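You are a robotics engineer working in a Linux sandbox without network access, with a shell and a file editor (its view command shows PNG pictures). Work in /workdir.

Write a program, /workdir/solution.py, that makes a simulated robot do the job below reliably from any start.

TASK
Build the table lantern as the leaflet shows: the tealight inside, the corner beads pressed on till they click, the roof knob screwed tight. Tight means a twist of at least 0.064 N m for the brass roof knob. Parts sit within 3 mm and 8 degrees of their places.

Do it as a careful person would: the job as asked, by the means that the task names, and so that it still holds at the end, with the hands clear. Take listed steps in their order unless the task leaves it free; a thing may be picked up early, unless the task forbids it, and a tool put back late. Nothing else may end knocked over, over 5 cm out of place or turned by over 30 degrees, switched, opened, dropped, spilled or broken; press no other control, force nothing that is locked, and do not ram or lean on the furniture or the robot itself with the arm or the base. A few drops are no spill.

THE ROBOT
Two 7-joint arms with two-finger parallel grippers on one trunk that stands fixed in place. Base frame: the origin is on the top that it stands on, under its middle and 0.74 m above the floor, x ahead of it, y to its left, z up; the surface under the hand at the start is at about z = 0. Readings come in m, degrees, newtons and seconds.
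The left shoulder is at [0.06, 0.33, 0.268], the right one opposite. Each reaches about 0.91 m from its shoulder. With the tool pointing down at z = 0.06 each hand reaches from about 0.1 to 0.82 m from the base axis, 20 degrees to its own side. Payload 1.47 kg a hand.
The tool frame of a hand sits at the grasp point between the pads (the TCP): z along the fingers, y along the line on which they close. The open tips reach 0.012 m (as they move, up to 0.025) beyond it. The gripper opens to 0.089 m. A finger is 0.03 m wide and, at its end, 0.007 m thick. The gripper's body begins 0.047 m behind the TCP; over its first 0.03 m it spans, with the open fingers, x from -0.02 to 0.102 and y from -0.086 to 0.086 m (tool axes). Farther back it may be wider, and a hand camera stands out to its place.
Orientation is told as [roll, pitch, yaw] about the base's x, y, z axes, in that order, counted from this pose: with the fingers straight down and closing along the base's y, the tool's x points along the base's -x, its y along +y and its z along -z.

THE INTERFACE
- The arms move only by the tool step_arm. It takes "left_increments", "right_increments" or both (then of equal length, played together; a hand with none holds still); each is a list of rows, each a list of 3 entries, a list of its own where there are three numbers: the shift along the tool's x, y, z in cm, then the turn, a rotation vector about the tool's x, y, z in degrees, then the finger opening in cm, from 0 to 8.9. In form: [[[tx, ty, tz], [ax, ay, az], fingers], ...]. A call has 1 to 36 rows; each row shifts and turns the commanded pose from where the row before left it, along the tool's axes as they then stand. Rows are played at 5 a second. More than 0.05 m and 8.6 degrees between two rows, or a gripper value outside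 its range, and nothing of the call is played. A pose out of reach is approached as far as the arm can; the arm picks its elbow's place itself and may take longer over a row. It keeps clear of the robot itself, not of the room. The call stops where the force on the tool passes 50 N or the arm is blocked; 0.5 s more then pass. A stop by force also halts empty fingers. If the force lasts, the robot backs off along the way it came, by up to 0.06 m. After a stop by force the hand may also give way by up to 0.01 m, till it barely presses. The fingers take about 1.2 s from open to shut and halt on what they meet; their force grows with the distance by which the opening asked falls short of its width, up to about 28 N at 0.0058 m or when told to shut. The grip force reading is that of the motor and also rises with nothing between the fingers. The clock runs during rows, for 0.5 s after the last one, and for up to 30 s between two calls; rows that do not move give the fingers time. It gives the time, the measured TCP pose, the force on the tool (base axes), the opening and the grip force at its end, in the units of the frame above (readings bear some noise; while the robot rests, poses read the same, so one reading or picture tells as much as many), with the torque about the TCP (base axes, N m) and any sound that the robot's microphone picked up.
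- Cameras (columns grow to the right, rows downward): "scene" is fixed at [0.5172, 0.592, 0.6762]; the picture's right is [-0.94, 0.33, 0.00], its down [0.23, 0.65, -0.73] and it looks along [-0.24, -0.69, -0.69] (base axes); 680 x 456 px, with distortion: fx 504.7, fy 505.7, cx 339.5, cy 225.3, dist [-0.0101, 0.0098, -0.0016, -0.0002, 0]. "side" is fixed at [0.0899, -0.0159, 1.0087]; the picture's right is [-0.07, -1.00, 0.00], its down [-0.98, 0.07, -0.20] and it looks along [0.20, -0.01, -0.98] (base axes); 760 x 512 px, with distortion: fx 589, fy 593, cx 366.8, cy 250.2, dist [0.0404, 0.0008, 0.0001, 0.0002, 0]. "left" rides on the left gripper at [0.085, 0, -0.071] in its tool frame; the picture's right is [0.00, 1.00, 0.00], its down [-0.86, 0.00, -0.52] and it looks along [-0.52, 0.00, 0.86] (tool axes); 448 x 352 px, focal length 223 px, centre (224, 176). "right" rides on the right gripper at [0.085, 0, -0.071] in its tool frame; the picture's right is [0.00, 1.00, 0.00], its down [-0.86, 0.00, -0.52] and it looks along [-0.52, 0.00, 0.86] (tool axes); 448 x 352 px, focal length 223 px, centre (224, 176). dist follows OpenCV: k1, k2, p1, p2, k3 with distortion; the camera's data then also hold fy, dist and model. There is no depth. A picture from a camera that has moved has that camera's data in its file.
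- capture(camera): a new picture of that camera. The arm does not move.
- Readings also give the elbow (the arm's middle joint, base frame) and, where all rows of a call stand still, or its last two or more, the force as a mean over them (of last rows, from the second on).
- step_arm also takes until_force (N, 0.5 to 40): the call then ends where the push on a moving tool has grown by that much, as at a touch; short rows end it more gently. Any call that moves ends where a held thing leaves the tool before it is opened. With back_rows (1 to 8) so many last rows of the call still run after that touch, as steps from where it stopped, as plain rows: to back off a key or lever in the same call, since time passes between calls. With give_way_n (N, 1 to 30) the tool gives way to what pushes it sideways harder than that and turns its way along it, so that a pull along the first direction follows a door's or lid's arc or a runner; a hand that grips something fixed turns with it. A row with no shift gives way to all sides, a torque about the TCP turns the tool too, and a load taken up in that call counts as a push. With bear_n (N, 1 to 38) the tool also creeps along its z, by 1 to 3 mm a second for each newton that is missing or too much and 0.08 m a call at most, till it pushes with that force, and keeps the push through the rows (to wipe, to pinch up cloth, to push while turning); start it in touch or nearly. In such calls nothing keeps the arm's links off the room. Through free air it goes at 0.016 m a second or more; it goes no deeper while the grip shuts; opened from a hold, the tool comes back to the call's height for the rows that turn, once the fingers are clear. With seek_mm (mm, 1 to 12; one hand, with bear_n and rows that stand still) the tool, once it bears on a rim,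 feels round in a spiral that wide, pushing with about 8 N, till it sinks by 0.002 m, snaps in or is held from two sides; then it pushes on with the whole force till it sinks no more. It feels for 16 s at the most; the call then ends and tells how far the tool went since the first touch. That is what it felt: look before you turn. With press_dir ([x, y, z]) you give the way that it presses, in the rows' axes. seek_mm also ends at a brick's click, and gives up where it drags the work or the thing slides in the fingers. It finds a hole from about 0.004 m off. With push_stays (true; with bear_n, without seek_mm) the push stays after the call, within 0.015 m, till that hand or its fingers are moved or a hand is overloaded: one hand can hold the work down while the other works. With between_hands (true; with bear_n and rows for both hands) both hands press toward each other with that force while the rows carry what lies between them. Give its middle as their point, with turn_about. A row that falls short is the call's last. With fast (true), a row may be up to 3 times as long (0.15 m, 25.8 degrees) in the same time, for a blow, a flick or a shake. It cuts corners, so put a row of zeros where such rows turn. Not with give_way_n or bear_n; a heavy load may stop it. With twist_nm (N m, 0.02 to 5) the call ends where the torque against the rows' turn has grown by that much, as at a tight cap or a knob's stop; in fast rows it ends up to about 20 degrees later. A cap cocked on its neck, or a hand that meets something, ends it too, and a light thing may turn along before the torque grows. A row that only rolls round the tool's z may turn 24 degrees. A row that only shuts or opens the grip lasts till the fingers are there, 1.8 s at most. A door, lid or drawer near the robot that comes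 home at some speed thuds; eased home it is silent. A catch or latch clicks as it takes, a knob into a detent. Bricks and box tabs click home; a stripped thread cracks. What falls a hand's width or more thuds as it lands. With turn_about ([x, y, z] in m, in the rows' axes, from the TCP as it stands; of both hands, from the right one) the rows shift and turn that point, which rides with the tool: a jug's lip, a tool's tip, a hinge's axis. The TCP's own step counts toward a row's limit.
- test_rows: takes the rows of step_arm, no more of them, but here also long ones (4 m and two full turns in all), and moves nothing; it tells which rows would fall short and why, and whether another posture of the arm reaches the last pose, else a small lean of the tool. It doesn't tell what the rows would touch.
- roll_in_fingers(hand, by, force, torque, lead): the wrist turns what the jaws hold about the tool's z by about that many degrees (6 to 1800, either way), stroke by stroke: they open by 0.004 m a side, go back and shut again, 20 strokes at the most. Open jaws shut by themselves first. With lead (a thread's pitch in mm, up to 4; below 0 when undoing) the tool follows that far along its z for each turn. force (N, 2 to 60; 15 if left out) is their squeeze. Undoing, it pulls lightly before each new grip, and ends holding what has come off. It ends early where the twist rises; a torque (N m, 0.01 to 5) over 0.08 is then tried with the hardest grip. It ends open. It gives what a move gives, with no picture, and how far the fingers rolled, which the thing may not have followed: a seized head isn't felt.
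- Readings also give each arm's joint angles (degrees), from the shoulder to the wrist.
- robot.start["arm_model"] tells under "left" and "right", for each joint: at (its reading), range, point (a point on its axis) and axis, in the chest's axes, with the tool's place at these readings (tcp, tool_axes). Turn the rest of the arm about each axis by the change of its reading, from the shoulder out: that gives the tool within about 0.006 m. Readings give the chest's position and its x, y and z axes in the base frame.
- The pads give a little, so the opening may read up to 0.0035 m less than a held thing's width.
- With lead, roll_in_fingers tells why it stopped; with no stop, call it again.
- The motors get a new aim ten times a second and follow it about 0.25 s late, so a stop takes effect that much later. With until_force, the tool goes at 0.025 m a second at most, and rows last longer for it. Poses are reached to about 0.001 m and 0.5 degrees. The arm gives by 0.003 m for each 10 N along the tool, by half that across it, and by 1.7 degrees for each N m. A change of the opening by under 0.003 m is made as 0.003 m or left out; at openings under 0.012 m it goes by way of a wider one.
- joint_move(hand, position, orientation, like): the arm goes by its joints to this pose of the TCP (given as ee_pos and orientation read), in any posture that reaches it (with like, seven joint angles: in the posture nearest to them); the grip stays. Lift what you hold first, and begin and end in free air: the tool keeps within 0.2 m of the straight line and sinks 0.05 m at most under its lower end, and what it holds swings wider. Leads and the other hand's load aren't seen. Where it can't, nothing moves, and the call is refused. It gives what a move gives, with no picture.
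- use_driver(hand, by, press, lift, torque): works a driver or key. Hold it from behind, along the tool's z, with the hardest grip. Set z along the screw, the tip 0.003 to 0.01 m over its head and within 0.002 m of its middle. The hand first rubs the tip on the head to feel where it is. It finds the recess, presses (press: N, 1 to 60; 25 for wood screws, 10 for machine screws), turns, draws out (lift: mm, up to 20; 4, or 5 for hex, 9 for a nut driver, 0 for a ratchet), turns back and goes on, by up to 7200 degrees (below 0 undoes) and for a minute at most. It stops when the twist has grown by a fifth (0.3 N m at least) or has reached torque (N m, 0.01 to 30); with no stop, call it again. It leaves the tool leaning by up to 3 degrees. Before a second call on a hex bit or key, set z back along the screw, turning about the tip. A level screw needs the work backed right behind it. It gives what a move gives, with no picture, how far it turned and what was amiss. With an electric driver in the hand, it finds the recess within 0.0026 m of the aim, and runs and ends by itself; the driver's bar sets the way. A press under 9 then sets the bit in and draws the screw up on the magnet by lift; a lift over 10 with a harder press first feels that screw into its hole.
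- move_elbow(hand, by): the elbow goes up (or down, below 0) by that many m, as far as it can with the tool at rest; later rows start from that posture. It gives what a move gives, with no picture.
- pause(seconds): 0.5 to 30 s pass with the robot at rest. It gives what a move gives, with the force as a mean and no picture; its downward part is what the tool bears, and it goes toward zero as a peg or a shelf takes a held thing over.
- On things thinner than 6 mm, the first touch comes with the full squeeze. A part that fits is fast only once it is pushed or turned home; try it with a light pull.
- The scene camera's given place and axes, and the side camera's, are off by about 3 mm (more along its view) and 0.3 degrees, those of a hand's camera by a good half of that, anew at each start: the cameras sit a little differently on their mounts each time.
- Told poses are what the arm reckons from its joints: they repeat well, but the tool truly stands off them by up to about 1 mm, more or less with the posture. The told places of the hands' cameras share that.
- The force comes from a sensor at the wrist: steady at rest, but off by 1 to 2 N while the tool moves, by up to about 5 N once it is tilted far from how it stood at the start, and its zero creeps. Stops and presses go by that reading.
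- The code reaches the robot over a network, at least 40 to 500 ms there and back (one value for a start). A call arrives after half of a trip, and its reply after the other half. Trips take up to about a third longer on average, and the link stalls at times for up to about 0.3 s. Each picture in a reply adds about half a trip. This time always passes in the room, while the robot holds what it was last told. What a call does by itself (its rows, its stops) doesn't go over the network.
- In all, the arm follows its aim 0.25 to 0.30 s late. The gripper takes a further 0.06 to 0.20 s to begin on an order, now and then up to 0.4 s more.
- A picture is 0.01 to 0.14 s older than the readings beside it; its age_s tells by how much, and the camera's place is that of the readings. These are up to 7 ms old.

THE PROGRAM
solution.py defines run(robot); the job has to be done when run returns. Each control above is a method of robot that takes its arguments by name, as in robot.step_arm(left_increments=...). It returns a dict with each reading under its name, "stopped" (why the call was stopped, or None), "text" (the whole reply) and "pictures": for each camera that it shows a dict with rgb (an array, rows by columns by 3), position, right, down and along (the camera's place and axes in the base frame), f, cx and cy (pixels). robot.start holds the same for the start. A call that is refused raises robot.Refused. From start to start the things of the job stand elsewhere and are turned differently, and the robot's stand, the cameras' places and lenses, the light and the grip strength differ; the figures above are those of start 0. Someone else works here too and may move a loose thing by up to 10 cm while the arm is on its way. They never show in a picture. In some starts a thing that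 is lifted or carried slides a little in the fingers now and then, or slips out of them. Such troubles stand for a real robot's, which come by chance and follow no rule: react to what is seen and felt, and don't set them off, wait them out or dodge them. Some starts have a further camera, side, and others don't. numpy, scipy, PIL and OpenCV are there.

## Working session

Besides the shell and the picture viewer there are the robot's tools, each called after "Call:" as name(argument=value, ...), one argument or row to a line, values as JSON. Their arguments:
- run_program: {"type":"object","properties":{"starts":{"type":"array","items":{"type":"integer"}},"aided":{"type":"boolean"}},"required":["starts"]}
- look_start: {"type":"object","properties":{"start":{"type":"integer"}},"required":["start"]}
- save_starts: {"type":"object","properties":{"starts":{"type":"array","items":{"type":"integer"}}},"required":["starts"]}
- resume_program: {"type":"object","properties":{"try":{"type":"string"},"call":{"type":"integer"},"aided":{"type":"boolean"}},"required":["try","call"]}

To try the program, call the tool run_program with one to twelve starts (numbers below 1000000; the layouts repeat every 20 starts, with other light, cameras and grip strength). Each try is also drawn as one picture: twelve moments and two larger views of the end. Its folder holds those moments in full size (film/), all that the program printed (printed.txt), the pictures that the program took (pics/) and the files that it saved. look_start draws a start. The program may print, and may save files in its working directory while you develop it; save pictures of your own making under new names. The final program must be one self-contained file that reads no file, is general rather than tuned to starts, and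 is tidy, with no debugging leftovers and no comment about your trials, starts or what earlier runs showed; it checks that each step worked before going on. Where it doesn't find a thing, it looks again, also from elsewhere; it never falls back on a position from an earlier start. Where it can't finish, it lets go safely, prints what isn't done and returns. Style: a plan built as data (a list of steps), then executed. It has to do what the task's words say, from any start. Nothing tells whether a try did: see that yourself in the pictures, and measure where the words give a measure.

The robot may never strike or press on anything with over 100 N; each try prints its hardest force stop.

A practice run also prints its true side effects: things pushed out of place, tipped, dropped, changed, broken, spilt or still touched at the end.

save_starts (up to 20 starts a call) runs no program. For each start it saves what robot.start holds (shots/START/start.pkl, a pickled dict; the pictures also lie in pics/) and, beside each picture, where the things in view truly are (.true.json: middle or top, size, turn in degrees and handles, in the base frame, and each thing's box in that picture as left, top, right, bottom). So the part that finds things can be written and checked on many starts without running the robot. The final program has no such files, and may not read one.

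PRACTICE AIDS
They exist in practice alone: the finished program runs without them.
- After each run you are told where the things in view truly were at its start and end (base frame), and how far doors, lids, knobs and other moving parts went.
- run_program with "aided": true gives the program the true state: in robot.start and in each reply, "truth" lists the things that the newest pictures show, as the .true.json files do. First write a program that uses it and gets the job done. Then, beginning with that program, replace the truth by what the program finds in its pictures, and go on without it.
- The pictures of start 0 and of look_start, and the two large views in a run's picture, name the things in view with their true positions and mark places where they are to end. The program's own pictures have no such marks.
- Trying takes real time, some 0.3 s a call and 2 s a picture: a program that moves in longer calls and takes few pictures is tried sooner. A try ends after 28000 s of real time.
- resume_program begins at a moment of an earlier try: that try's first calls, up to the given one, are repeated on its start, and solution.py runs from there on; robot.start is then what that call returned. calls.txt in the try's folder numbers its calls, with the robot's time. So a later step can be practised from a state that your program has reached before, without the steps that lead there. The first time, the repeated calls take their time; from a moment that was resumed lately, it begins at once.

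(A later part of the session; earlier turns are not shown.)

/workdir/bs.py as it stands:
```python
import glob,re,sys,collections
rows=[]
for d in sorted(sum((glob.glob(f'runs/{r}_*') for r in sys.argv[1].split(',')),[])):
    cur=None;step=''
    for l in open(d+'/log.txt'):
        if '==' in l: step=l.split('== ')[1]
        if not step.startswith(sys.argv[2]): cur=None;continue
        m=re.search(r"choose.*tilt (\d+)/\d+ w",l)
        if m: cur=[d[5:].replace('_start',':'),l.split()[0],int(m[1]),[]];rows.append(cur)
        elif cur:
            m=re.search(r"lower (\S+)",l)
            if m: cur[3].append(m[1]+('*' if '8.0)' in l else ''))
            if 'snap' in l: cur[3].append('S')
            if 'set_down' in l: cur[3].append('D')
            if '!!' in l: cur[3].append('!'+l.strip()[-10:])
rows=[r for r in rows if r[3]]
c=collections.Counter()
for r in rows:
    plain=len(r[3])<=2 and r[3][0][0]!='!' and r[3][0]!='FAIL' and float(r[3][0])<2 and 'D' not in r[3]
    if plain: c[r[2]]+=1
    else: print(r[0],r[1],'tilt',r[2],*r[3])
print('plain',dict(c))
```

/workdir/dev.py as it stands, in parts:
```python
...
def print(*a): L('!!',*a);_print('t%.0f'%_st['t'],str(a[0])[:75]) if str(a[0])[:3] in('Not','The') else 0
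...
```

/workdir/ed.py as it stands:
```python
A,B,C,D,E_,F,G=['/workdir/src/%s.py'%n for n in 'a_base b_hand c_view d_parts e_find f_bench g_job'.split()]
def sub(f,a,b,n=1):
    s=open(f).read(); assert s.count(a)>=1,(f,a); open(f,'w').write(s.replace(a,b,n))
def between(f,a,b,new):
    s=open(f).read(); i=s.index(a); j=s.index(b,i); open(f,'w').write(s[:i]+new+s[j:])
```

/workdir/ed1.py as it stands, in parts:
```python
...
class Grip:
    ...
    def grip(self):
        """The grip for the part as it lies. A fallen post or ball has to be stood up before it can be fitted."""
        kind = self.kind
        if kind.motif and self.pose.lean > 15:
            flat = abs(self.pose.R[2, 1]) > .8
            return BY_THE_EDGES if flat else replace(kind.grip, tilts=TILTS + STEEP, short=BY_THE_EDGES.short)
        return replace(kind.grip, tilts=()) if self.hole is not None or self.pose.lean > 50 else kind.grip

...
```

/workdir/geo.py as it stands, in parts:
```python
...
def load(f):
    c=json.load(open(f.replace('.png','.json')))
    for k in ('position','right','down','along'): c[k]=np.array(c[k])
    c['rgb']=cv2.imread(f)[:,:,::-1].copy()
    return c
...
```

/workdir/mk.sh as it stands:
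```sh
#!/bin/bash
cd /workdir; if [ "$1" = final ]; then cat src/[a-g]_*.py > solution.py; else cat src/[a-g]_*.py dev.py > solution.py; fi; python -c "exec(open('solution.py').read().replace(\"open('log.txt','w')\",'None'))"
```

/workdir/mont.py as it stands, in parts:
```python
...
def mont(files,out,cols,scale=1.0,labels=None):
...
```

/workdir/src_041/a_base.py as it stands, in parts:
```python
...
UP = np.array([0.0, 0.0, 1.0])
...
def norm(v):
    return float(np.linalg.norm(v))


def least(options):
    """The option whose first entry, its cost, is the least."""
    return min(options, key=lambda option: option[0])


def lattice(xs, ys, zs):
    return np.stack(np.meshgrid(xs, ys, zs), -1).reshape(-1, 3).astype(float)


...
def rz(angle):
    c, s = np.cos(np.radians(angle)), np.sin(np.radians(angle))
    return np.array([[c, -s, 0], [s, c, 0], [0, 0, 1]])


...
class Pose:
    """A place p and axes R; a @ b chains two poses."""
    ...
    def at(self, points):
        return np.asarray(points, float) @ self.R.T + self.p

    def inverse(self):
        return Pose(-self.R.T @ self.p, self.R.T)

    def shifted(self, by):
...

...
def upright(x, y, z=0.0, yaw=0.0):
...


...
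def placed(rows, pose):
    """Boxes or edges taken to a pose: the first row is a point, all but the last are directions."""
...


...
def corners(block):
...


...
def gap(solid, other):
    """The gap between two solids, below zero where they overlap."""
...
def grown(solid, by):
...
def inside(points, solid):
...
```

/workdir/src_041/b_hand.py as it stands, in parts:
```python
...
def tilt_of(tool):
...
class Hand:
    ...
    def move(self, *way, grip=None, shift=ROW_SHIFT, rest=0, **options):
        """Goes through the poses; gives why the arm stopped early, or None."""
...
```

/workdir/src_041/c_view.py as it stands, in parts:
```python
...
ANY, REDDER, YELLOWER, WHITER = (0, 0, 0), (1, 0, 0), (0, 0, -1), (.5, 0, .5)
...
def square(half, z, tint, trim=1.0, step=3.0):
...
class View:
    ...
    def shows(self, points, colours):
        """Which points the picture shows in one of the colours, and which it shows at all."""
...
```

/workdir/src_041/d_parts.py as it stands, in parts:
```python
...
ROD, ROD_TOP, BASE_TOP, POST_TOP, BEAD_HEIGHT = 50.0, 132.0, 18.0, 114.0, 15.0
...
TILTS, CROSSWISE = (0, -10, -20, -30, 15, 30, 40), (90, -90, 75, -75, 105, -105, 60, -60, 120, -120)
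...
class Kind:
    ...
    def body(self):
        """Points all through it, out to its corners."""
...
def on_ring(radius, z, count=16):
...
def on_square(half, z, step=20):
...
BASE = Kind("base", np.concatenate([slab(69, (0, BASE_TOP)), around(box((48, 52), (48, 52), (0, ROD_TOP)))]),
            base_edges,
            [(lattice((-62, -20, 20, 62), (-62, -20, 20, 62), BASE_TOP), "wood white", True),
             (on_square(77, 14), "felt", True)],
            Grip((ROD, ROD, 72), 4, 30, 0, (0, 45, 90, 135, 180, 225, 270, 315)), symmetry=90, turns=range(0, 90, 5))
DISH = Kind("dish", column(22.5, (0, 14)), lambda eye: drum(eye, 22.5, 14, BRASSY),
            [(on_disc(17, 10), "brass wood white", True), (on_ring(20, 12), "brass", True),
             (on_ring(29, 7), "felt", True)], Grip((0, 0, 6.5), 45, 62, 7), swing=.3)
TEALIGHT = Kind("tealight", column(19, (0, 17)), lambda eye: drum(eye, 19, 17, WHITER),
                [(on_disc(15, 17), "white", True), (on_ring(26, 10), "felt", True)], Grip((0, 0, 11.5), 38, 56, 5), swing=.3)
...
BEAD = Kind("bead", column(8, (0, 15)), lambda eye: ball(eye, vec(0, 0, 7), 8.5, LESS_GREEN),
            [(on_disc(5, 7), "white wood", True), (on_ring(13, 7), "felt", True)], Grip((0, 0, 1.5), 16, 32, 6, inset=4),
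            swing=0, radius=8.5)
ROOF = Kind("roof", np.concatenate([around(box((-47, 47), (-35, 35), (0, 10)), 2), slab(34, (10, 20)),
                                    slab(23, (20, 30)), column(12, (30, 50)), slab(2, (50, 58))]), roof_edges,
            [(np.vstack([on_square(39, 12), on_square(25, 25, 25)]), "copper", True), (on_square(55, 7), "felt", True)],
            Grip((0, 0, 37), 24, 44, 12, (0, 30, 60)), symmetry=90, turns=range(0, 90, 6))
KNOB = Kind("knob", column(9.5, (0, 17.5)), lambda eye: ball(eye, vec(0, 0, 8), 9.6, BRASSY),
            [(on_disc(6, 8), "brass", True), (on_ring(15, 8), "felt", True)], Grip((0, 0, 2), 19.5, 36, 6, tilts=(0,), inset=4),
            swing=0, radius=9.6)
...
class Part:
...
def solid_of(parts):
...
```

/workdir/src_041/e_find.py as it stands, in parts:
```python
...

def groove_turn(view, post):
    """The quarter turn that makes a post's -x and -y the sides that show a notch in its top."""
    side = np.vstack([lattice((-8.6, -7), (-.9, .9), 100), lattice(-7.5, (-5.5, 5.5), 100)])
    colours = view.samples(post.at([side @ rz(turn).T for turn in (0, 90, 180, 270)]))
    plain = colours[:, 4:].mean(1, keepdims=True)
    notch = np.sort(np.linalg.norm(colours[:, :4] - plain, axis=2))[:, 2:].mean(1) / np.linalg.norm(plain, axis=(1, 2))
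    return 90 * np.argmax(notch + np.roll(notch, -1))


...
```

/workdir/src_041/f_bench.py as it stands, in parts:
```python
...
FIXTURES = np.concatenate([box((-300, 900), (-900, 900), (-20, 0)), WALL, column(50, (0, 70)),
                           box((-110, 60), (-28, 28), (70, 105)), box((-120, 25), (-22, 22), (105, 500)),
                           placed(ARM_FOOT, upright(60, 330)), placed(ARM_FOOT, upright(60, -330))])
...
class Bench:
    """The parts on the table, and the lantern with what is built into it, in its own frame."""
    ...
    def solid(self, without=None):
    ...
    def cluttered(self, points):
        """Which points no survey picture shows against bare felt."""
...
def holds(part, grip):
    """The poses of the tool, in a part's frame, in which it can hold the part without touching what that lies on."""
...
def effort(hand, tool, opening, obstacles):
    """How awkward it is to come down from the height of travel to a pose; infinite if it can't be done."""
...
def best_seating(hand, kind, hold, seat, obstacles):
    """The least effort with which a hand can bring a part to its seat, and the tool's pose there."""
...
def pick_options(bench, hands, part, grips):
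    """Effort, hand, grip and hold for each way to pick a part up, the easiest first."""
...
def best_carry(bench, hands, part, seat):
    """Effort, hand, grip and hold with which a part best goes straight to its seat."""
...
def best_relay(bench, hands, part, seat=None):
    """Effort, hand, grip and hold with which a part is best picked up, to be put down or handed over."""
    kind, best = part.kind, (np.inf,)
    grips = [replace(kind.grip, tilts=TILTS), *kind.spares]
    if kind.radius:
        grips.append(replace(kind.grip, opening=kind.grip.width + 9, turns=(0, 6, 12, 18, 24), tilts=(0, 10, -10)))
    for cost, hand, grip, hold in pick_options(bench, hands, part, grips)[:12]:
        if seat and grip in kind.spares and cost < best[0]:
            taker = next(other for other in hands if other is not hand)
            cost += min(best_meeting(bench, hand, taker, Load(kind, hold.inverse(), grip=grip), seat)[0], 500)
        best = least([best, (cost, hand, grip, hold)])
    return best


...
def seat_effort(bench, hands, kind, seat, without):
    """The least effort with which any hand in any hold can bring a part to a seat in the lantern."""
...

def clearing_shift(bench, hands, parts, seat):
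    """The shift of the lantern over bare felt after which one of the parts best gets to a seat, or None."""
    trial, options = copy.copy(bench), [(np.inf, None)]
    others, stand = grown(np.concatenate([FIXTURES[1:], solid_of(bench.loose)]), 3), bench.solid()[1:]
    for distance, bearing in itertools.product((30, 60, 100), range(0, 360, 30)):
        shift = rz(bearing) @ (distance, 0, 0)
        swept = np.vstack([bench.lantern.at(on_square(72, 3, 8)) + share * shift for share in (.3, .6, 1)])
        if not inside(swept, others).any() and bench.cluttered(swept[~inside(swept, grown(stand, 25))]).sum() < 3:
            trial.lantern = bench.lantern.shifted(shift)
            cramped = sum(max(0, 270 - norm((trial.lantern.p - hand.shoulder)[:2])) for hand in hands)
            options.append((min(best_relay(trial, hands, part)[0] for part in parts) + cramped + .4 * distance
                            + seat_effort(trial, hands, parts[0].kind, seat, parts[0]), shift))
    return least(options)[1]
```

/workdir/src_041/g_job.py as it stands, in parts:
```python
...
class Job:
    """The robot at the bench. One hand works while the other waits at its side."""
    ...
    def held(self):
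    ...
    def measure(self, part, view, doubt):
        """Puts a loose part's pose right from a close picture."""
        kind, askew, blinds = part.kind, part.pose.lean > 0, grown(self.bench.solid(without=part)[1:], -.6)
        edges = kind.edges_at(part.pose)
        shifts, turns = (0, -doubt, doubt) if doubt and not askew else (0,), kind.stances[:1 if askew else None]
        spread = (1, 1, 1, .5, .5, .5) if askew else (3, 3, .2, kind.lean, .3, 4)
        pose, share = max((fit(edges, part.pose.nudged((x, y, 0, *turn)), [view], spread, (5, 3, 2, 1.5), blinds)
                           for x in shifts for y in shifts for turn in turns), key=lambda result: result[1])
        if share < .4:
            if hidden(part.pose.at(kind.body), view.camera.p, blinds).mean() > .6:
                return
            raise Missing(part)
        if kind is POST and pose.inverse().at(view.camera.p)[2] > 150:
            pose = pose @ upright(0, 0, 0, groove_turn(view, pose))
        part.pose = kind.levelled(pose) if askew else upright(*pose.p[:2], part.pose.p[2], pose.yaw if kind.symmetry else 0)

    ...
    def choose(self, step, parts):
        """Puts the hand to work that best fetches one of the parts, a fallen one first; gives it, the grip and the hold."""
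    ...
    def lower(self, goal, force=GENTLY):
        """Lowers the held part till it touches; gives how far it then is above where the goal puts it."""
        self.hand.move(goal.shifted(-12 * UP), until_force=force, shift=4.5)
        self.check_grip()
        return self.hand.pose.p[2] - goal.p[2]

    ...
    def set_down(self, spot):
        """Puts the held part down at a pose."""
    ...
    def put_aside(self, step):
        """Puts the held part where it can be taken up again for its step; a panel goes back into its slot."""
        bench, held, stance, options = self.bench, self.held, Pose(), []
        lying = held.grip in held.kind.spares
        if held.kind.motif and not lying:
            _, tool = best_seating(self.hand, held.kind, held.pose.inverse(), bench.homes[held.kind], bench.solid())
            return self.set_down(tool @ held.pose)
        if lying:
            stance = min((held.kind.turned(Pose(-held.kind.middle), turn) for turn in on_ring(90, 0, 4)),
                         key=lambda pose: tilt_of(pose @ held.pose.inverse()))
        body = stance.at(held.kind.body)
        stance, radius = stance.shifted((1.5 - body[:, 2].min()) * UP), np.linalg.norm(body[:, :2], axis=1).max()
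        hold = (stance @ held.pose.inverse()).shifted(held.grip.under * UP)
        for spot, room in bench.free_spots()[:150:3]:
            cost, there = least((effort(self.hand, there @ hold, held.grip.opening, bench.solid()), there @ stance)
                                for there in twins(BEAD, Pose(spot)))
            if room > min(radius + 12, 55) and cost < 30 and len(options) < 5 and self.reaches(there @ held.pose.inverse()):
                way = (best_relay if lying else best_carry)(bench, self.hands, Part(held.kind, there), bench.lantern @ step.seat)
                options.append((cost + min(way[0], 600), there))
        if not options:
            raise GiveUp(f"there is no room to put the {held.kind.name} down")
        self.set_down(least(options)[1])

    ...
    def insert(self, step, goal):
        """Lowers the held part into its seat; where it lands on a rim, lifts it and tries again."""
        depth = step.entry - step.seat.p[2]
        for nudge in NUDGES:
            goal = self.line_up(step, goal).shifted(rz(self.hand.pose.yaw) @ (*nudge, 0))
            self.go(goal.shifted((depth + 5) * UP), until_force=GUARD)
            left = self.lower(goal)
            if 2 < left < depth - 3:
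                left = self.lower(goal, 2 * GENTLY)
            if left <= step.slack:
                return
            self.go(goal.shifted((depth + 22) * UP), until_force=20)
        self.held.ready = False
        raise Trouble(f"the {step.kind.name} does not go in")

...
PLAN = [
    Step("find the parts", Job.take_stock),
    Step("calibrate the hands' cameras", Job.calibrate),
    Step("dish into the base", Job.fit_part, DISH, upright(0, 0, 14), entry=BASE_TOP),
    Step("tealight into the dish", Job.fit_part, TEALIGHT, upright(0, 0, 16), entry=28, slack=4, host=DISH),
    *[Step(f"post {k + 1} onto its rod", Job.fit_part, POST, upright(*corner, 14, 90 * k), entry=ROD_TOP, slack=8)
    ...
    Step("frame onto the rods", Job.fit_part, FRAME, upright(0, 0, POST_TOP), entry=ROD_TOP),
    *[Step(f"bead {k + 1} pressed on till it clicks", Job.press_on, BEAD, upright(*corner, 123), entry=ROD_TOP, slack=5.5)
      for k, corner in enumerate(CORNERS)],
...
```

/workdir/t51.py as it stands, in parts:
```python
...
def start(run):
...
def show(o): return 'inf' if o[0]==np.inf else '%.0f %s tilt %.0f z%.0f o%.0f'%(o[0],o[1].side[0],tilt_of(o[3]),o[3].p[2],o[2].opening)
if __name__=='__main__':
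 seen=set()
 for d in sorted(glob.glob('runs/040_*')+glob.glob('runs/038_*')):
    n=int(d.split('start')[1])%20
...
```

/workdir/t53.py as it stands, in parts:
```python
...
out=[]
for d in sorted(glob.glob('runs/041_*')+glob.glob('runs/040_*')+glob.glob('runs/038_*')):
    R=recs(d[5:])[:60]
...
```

View /workdir/v/a.png

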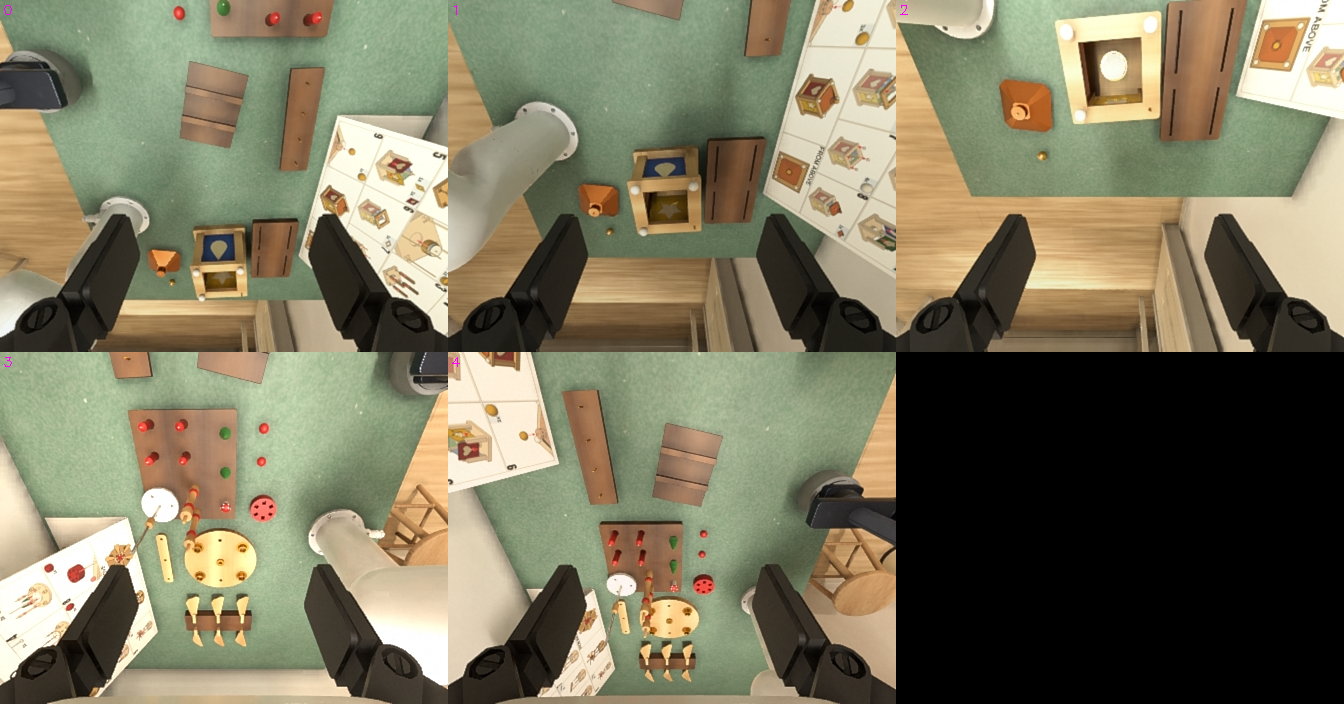

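```bash
cd /workdir && cat ed.py && python - <<'E'
from ed import *
sub(E_,'''def groove_turn(view, post):
    """The quarter turn that makes a post's -x and -y the sides that show a notch in its top."""''',
'''def groove_turn(view, post, trust):
    """The quarter turn that makes a post's -x and -y the sides that show a notch in its top; trust favours none."""''')
sub(E_,"np.argmax(notch + np.roll(notch, -1))","np.argmax(notch + np.roll(notch, -1) + (trust, 0, 0, 0))")
sub(G,"groove_turn(view, pose))","groove_turn(view, pose, trust=0 if doubt else .15))")
sub(G,'''        """Lowers the held part till it touches; gives how far it then is above where the goal puts it."""
        self.hand.move(goal.shifted(-12 * UP), until_force=force, shift=4.5)''',
'''        """Lowers the held part till it touches, a ball so slowly that it stays put between the pads.

        Gives how far the part then is above where the goal puts it.
        """
        self.hand.move(goal.shifted(-12 * UP), until_force=force, shift=.9 if self.held.kind.radius else 4.5)''')
sub(G,"if 2 < left < depth - 3:","if 2 < left < depth - 3 and not step.kind.radius:")
sub(G,"entry=ROD_TOP, slack=5.5)","entry=ROD_TOP, slack=4)")
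sub(G,'''        if held.kind.motif and not lying:
            _, tool = best_seating(self.hand, held.kind, held.pose.inverse(), bench.homes[held.kind], bench.solid())
            return self.set_down(tool @ held.pose)''',
'''        if held.kind.motif and not lying:
            cost, tool = best_seating(self.hand, held.kind, held.pose.inverse(), bench.homes[held.kind], bench.solid())
            if cost < np.inf:
                return self.set_down(tool @ held.pose)''')
between(F,"def clearing_shift","    return least(options)[1]",'''def clearing_shift(bench, hands, parts, seat):
    """The shift of the lantern over bare felt after which one of the parts best gets to a seat, or None."""
    trial, options = copy.copy(bench), [(np.inf, None)]
    others, known = np.concatenate([FIXTURES[1:], solid_of(bench.loose)]), grown(bench.solid()[1:], 25)
    rim = placed(square(69, 3, ANY, 0, 4), bench.lantern)
    for distance, bearing in itertools.product((20, 40, 65, 100), range(0, 360, 15)):
        way = rz(bearing + bench.lantern.yaw)[:, 0]
        front = rim[np.cross(rim[:, 1], UP) @ way > .1, 0]
        swept = np.vstack([front + stretch * way for stretch in range(4, distance + 8, 4)])
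        if not inside(swept, grown(others, 4)).any() and bench.cluttered(swept[~inside(swept, known)]).sum() < 6:
            trial.lantern = bench.lantern.shifted(distance * way)
            cramped = (sum(max(0, 270 - norm((trial.lantern.p - hand.shoulder)[:2])) for hand in hands)
                       + sum(3 * max(0, 30 - gap(part.solid, placed(BASE.solid, trial.lantern)))
                             for part in bench.loose if part.kind.radius))
            cost = cramped + .4 * distance + seat_effort(trial, hands, parts[0].kind, seat, parts[0])
            if cost < least(options)[0]:
                options.append((cost + min(best_relay(trial, hands, part)[0] for part in parts), distance * way))
''')
E
tail -22 src/f_bench.py | tail -4
cat > t54.py <<'E'
# planner-only rehearsal of the whole job, with random moves of loose things
from t51 import *
def layouts():
    seen={}
    for d in sorted(glob.glob('runs/041_*')+glob.glob('runs/040_*')+glob.glob('runs/038_*'))[::-1]: seen.setdefault(int(d.split('start')[1])%20,d[5:])
    return [seen[k] for k in sorted(seen)]
def fresh(run):
    b=start(run);mine=grown(np.concatenate([solid_of([p for p in b.loose if p.kind.grip]),placed(BASE.solid,b.lantern)]),22);V=b.views
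    Bench.cluttered=lambda s,pts: ~np.any([v.shows(pts,'felt')[0] for v in V],0)&~inside(pts*(1,1,0)+3*UP,mine) if len(pts) else np.zeros(0,bool)
    return b
def shove(b,part,rng):
    for _ in range(30):
        d=rz(rng.uniform(0,360))@(rng.uniform(40,100),0,0)
        if part is None:
            new=b.lantern.shifted(d)@upright(0,0,0,rng.normal()*4);s=placed(BASE.solid,new);o=np.concatenate([FIXTURES[1:],solid_of(b.loose)]);pts=new.at(on_square(75,3,8))
        else: new=part.pose.shifted(d);s=placed(part.kind.solid,new);o=b.solid(without=part)[1:];pts=new.at(on_ring(np.ptp(part.kind.body[:,0])/2+10,3))
        if gap(s,o)>GAP and b.cluttered(pts).sum()<2:
            if part is None: b.lantern=new
            else: part.pose=new
            return True
def handle_ok(bench,shift):
    others = np.concatenate([FIXTURES, solid_of(bench.loose)])
    for handle in [part for part in bench.built if part.kind.symmetry]:
        for hand, hold in itertools.product(H, holds(handle, replace(handle.kind.grip, tilts=(0,)))):
            tool, opening = bench.lantern @ handle.pose @ hold, handle.kind.grip.opening
            if effort(hand, tool, opening, bench.solid()) + effort(hand, tool.shifted(shift), opening, others)<np.inf: return True
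def rehearse(run,seed):
    rng=np.random.default_rng(seed*100+int(run.split('start')[1]));b=fresh(run);out=[]
    j=Job.__new__(Job);j.hands=list(H);j.bench=b;j.reaches=lambda g:True;j.park=lambda:None
    if seed and shove(b,None,rng): out.append('base(%.0f,%.0f)'%tuple(b.lantern.p[:2]))
    for st in PLAN[2:-1]:
        moved=False
        for n in range(6):
            parts=[p for p in b.loose if p.kind is st.kind]
            try: part,grip,hold=j.choose(st,parts)
            except Crowded:
                sh=clearing_shift(b,H,parts,st.seat)
                if sh is None or not handle_ok(b,sh):
                    pickle.dump((run,b.lantern.p,b.lantern.R,[(p.kind.name,p.pose.p,p.pose.R) for p in b.built],[(p.kind.name,p.pose.p,p.pose.R) for p in b.loose],PLAN.index(st)),open(f'v/dead_{run}_{seed}.pkl','wb'))
                    return out+['DEAD '+st.name[:7]+('' if sh is None else ' handle')]
                b.lantern=b.lantern.shifted(sh);out.append('room@%s %.0f'%(st.name[:6],norm(sh)));continue
            if seed and not moved and st.kind in (BEAD,KNOB,ROOF,DISH,TEALIGHT) and rng.random()<.3 and shove(b,part,rng): moved=True;continue
            if best_carry(b,j.hands,part,b.lantern@st.seat)[0]==np.inf: out.append('relay '+st.name[:6])
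            elif st.kind.radius and tilt_of(hold)>25: out.append('t%.0f'%tilt_of(hold))
            b.loose.remove(part);b.built.append(Part(st.kind,st.seat));break
        else: return out+['DEAD LOOP '+st.name[:7]]
    return out
GAP=10
if __name__=='__main__':
    for seed in eval(sys.argv[1]):
        for run in layouts():
            r=rehearse(run,seed)
            if len(sys.argv)<3 and r or any('DEAD' in x for x in r): print(seed,int(run.split('start')[1])%20,*r,sep='|',flush=True)
E
export OMP_NUM_THREADS=1; (timeout 560 python t54.py [0] > o1.txt 2>&1 & timeout 560 python t54.py [1] > o2.txt 2>&1; wait); cat o1.txt o2.txt
```

```text
A,B,C,D,E_,F,G=['/workdir/src/%s.py'%n for n in 'a_base b_hand c_view d_parts e_find f_bench g_job'.split()]
def sub(f,a,b,n=1):
    s=open(f).read(); assert s.count(a)>=1,(f,a); open(f,'w').write(s.replace(a,b,n))
def between(f,a,b,new):
    s=open(f).read(); i=s.index(a); j=s.index(b,i); open(f,'w').write(s[:i]+new+s[j:])
            cost = cramped + .4 * distance + seat_effort(trial, hands, parts[0].kind, seat, parts[0])
            if cost < least(options)[0]:
                options.append((cost + min(best_relay(trial, hands, part)[0] for part in parts), distance * way))
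    return least(options)[1]
0|1|relay tealig
0|2|relay dish i
0|3|t30
0|4|room@red pa 65
0|7|relay knob s
0|8|room@bead 4 40
0|9|relay dish i
0|11|relay knob s
0|12|relay dish i
Traceback (most recent call last):
  File "/workdir/t54.py", line 52, in <module>
    r=rehearse(run,seed)
  File "/workdir/t54.py", line 35, in rehearse
    try: part,grip,hold=j.choose(st,parts)
                        ~~~~~~~~^^^^^^^^^^
  File "<string>", line 264, in choose
  File "<string>", line 38, in __init__
IndexError: list index out of range
1|0|base(280,59)|room@bead 4 65
1|1|base(245,68)|relay tealig
1|2|base(346,39)|relay dish i
1|3|base(436,-132)|t30|room@bead 4 65
1|4|base(204,-264)|room@dish i 65
1|5|base(314,40)
1|6|base(344,81)
1|7|relay knob s
1|8|room@bead 4 40
1|9|base(184,-15)|relay dish i
1|10|base(328,22)
1|11|base(164,-16)
1|12|base(242,-19)|relay dish i|relay knob s
1|13|base(240,-34)|relay knob s
1|14|base(281,43)
Traceback (most recent call last):
  File "/workdir/t54.py", line 52, in <module>
    r=rehearse(run,seed)
  File "/workdir/t54.py", line 35, in rehearse
    try: part,grip,hold=j.choose(st,parts)
                        ~~~~~~~~^^^^^^^^^^
  File "<string>", line 264, in choose
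  File "<string>", line 38, in __init__
IndexError: list index out of range
```

```bash
cd /workdir && python - <<'E'
from ed import *
sub('t54.py',"            try: part,grip,hold=j.choose","            if not parts: out.append('no '+st.kind.name);b.built.append(Part(st.kind,st.seat));break\n            try: part,grip,hold=j.choose")
E
export OMP_NUM_THREADS=1; (timeout 570 python t54.py [2,3,4,5] q > o1.txt 2>&1 & timeout 570 python t54.py [6,7,8,9] q > o2.txt 2>&1; wait); cat o1.txt o2.txt
```

```text
6|15|base(260,-75)|no dish|DEAD bead 4 
7|12|base(190,-56)|DEAD dish in
```

```bash
cd /workdir && cat > t55.py <<'E'
from t54 import *
def dead(f):
    run,p,R,built,loose,k=pickle.load(open(f,'rb'));b=fresh(run);b.lantern=Pose(p,R)
    b.built=[Part(KINDS[n],Pose(p,R)) for n,p,R in built];b.loose=[Part(KINDS[n],Pose(p,R)) for n,p,R in loose];return b,PLAN[k]
def draw(b):
    g=lattice(np.arange(-60,640,2),np.arange(-640,400,2),3);im=np.repeat(np.uint8(255-70*b.cluttered(g)).reshape(520,350,1),3,2)
    def d(s,c):
        for k in s: cv2.polylines(im,[cv2.convexHull(np.int32((corners(k)[:,:2]-(-60,-640))/2))],True,c)
    d(FIXTURES[2:],(0,0,0));d(placed(solid_of(b.built),b.lantern),(255,0,0))
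    for p in b.loose: d(p.solid,(0,0,255) if p.kind.grip else (0,120,0))
    return np.ascontiguousarray(np.rot90(im[::-1],1))
if __name__=='__main__':
    F=sorted(glob.glob('v/dead_*'));mont([draw(dead(f)[0]) for f in F],'v/a.png',3,1,[f[7:] for f in F])
E
python t55.py; ls v/dead*
```

```text
v/dead_040_start72_7.pkl
v/dead_040_start75_6.pkl
```

View /workdir/v/a.png

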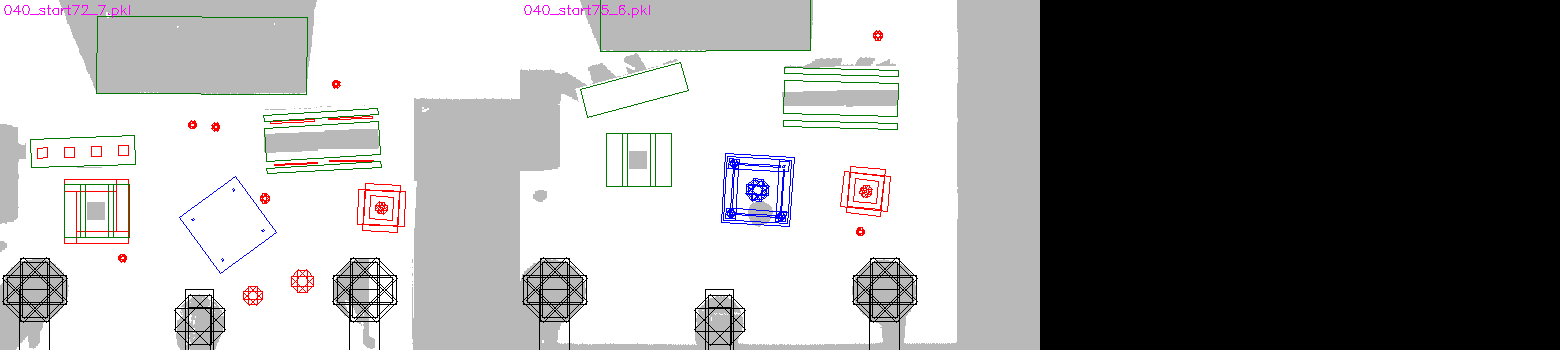

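```bash
cd /workdir && cat > t56.py <<'E'
from t55 import *
import collections
for f in sorted(glob.glob('v/dead_*')):
    b,st=dead(f)
    for p in [p for p in b.loose if p.kind is st.kind]:
        print(f,p.pose.p)
        for name,tilts,turns in (('std',TILTS,(0,)),('fine',(0,10,20,25,30,35,40,45,-10,-20,-30,-35,-40,-45),(0,10,20))):
            g=replace(p.kind.grip,tilts=tilts,turns=turns)
            o=pick_options(b,H,p,[g]);print(name,[show(x) for x in o[:3]])
            t=copy.copy(b);t.lantern=upright(400,400);print('  no lantern',[show(x) for x in pick_options(t,H,p,[g])[:3]])
E
python t56.py
```

```text
v/dead_040_start72_7.pkl [  77.53 -204.74    0.  ]
std []
  no lantern []
fine ['85 r tilt 35 z35 o62', '87 r tilt 30 z35 o62']
  no lantern ['85 r tilt 35 z35 o62', '87 r tilt 30 z35 o62', '243 l tilt 45 z34 o62']
v/dead_040_start75_6.pkl [ 176.33 -280.56    0.  ]
std []
  no lantern []
fine []
  no lantern []
```

```bash
cd /workdir && python - <<'E'
from ed import *
between(F,"    grips = [replace(kind.grip, tilts=TILTS), *kind.spares]","        if seat and grip in kind.spares",'''    snug = replace(kind.grip, opening=kind.grip.width + 9, turns=(0, 6, 12, 18, 24), tilts=(0, 10, -10))
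    grips = [replace(kind.grip, tilts=TILTS), *kind.spares] + [snug] * (kind.radius > 0)
    options = pick_options(bench, hands, part, grips)
    if not options and not kind.symmetry:
        options = pick_options(bench, hands, part, [replace(snug, tilts=(-35, -25, 25, 35))])
    for cost, hand, grip, hold in options[:12]:
''')
E
python - <<'E'
from t55 import *
b,st=dead('v/dead_040_start72_7.pkl');print(show(best_relay(b,H,[p for p in b.loose if p.kind is st.kind][0])))
E
./mk.sh
```

```text
71 r tilt 25 z34 o54
```

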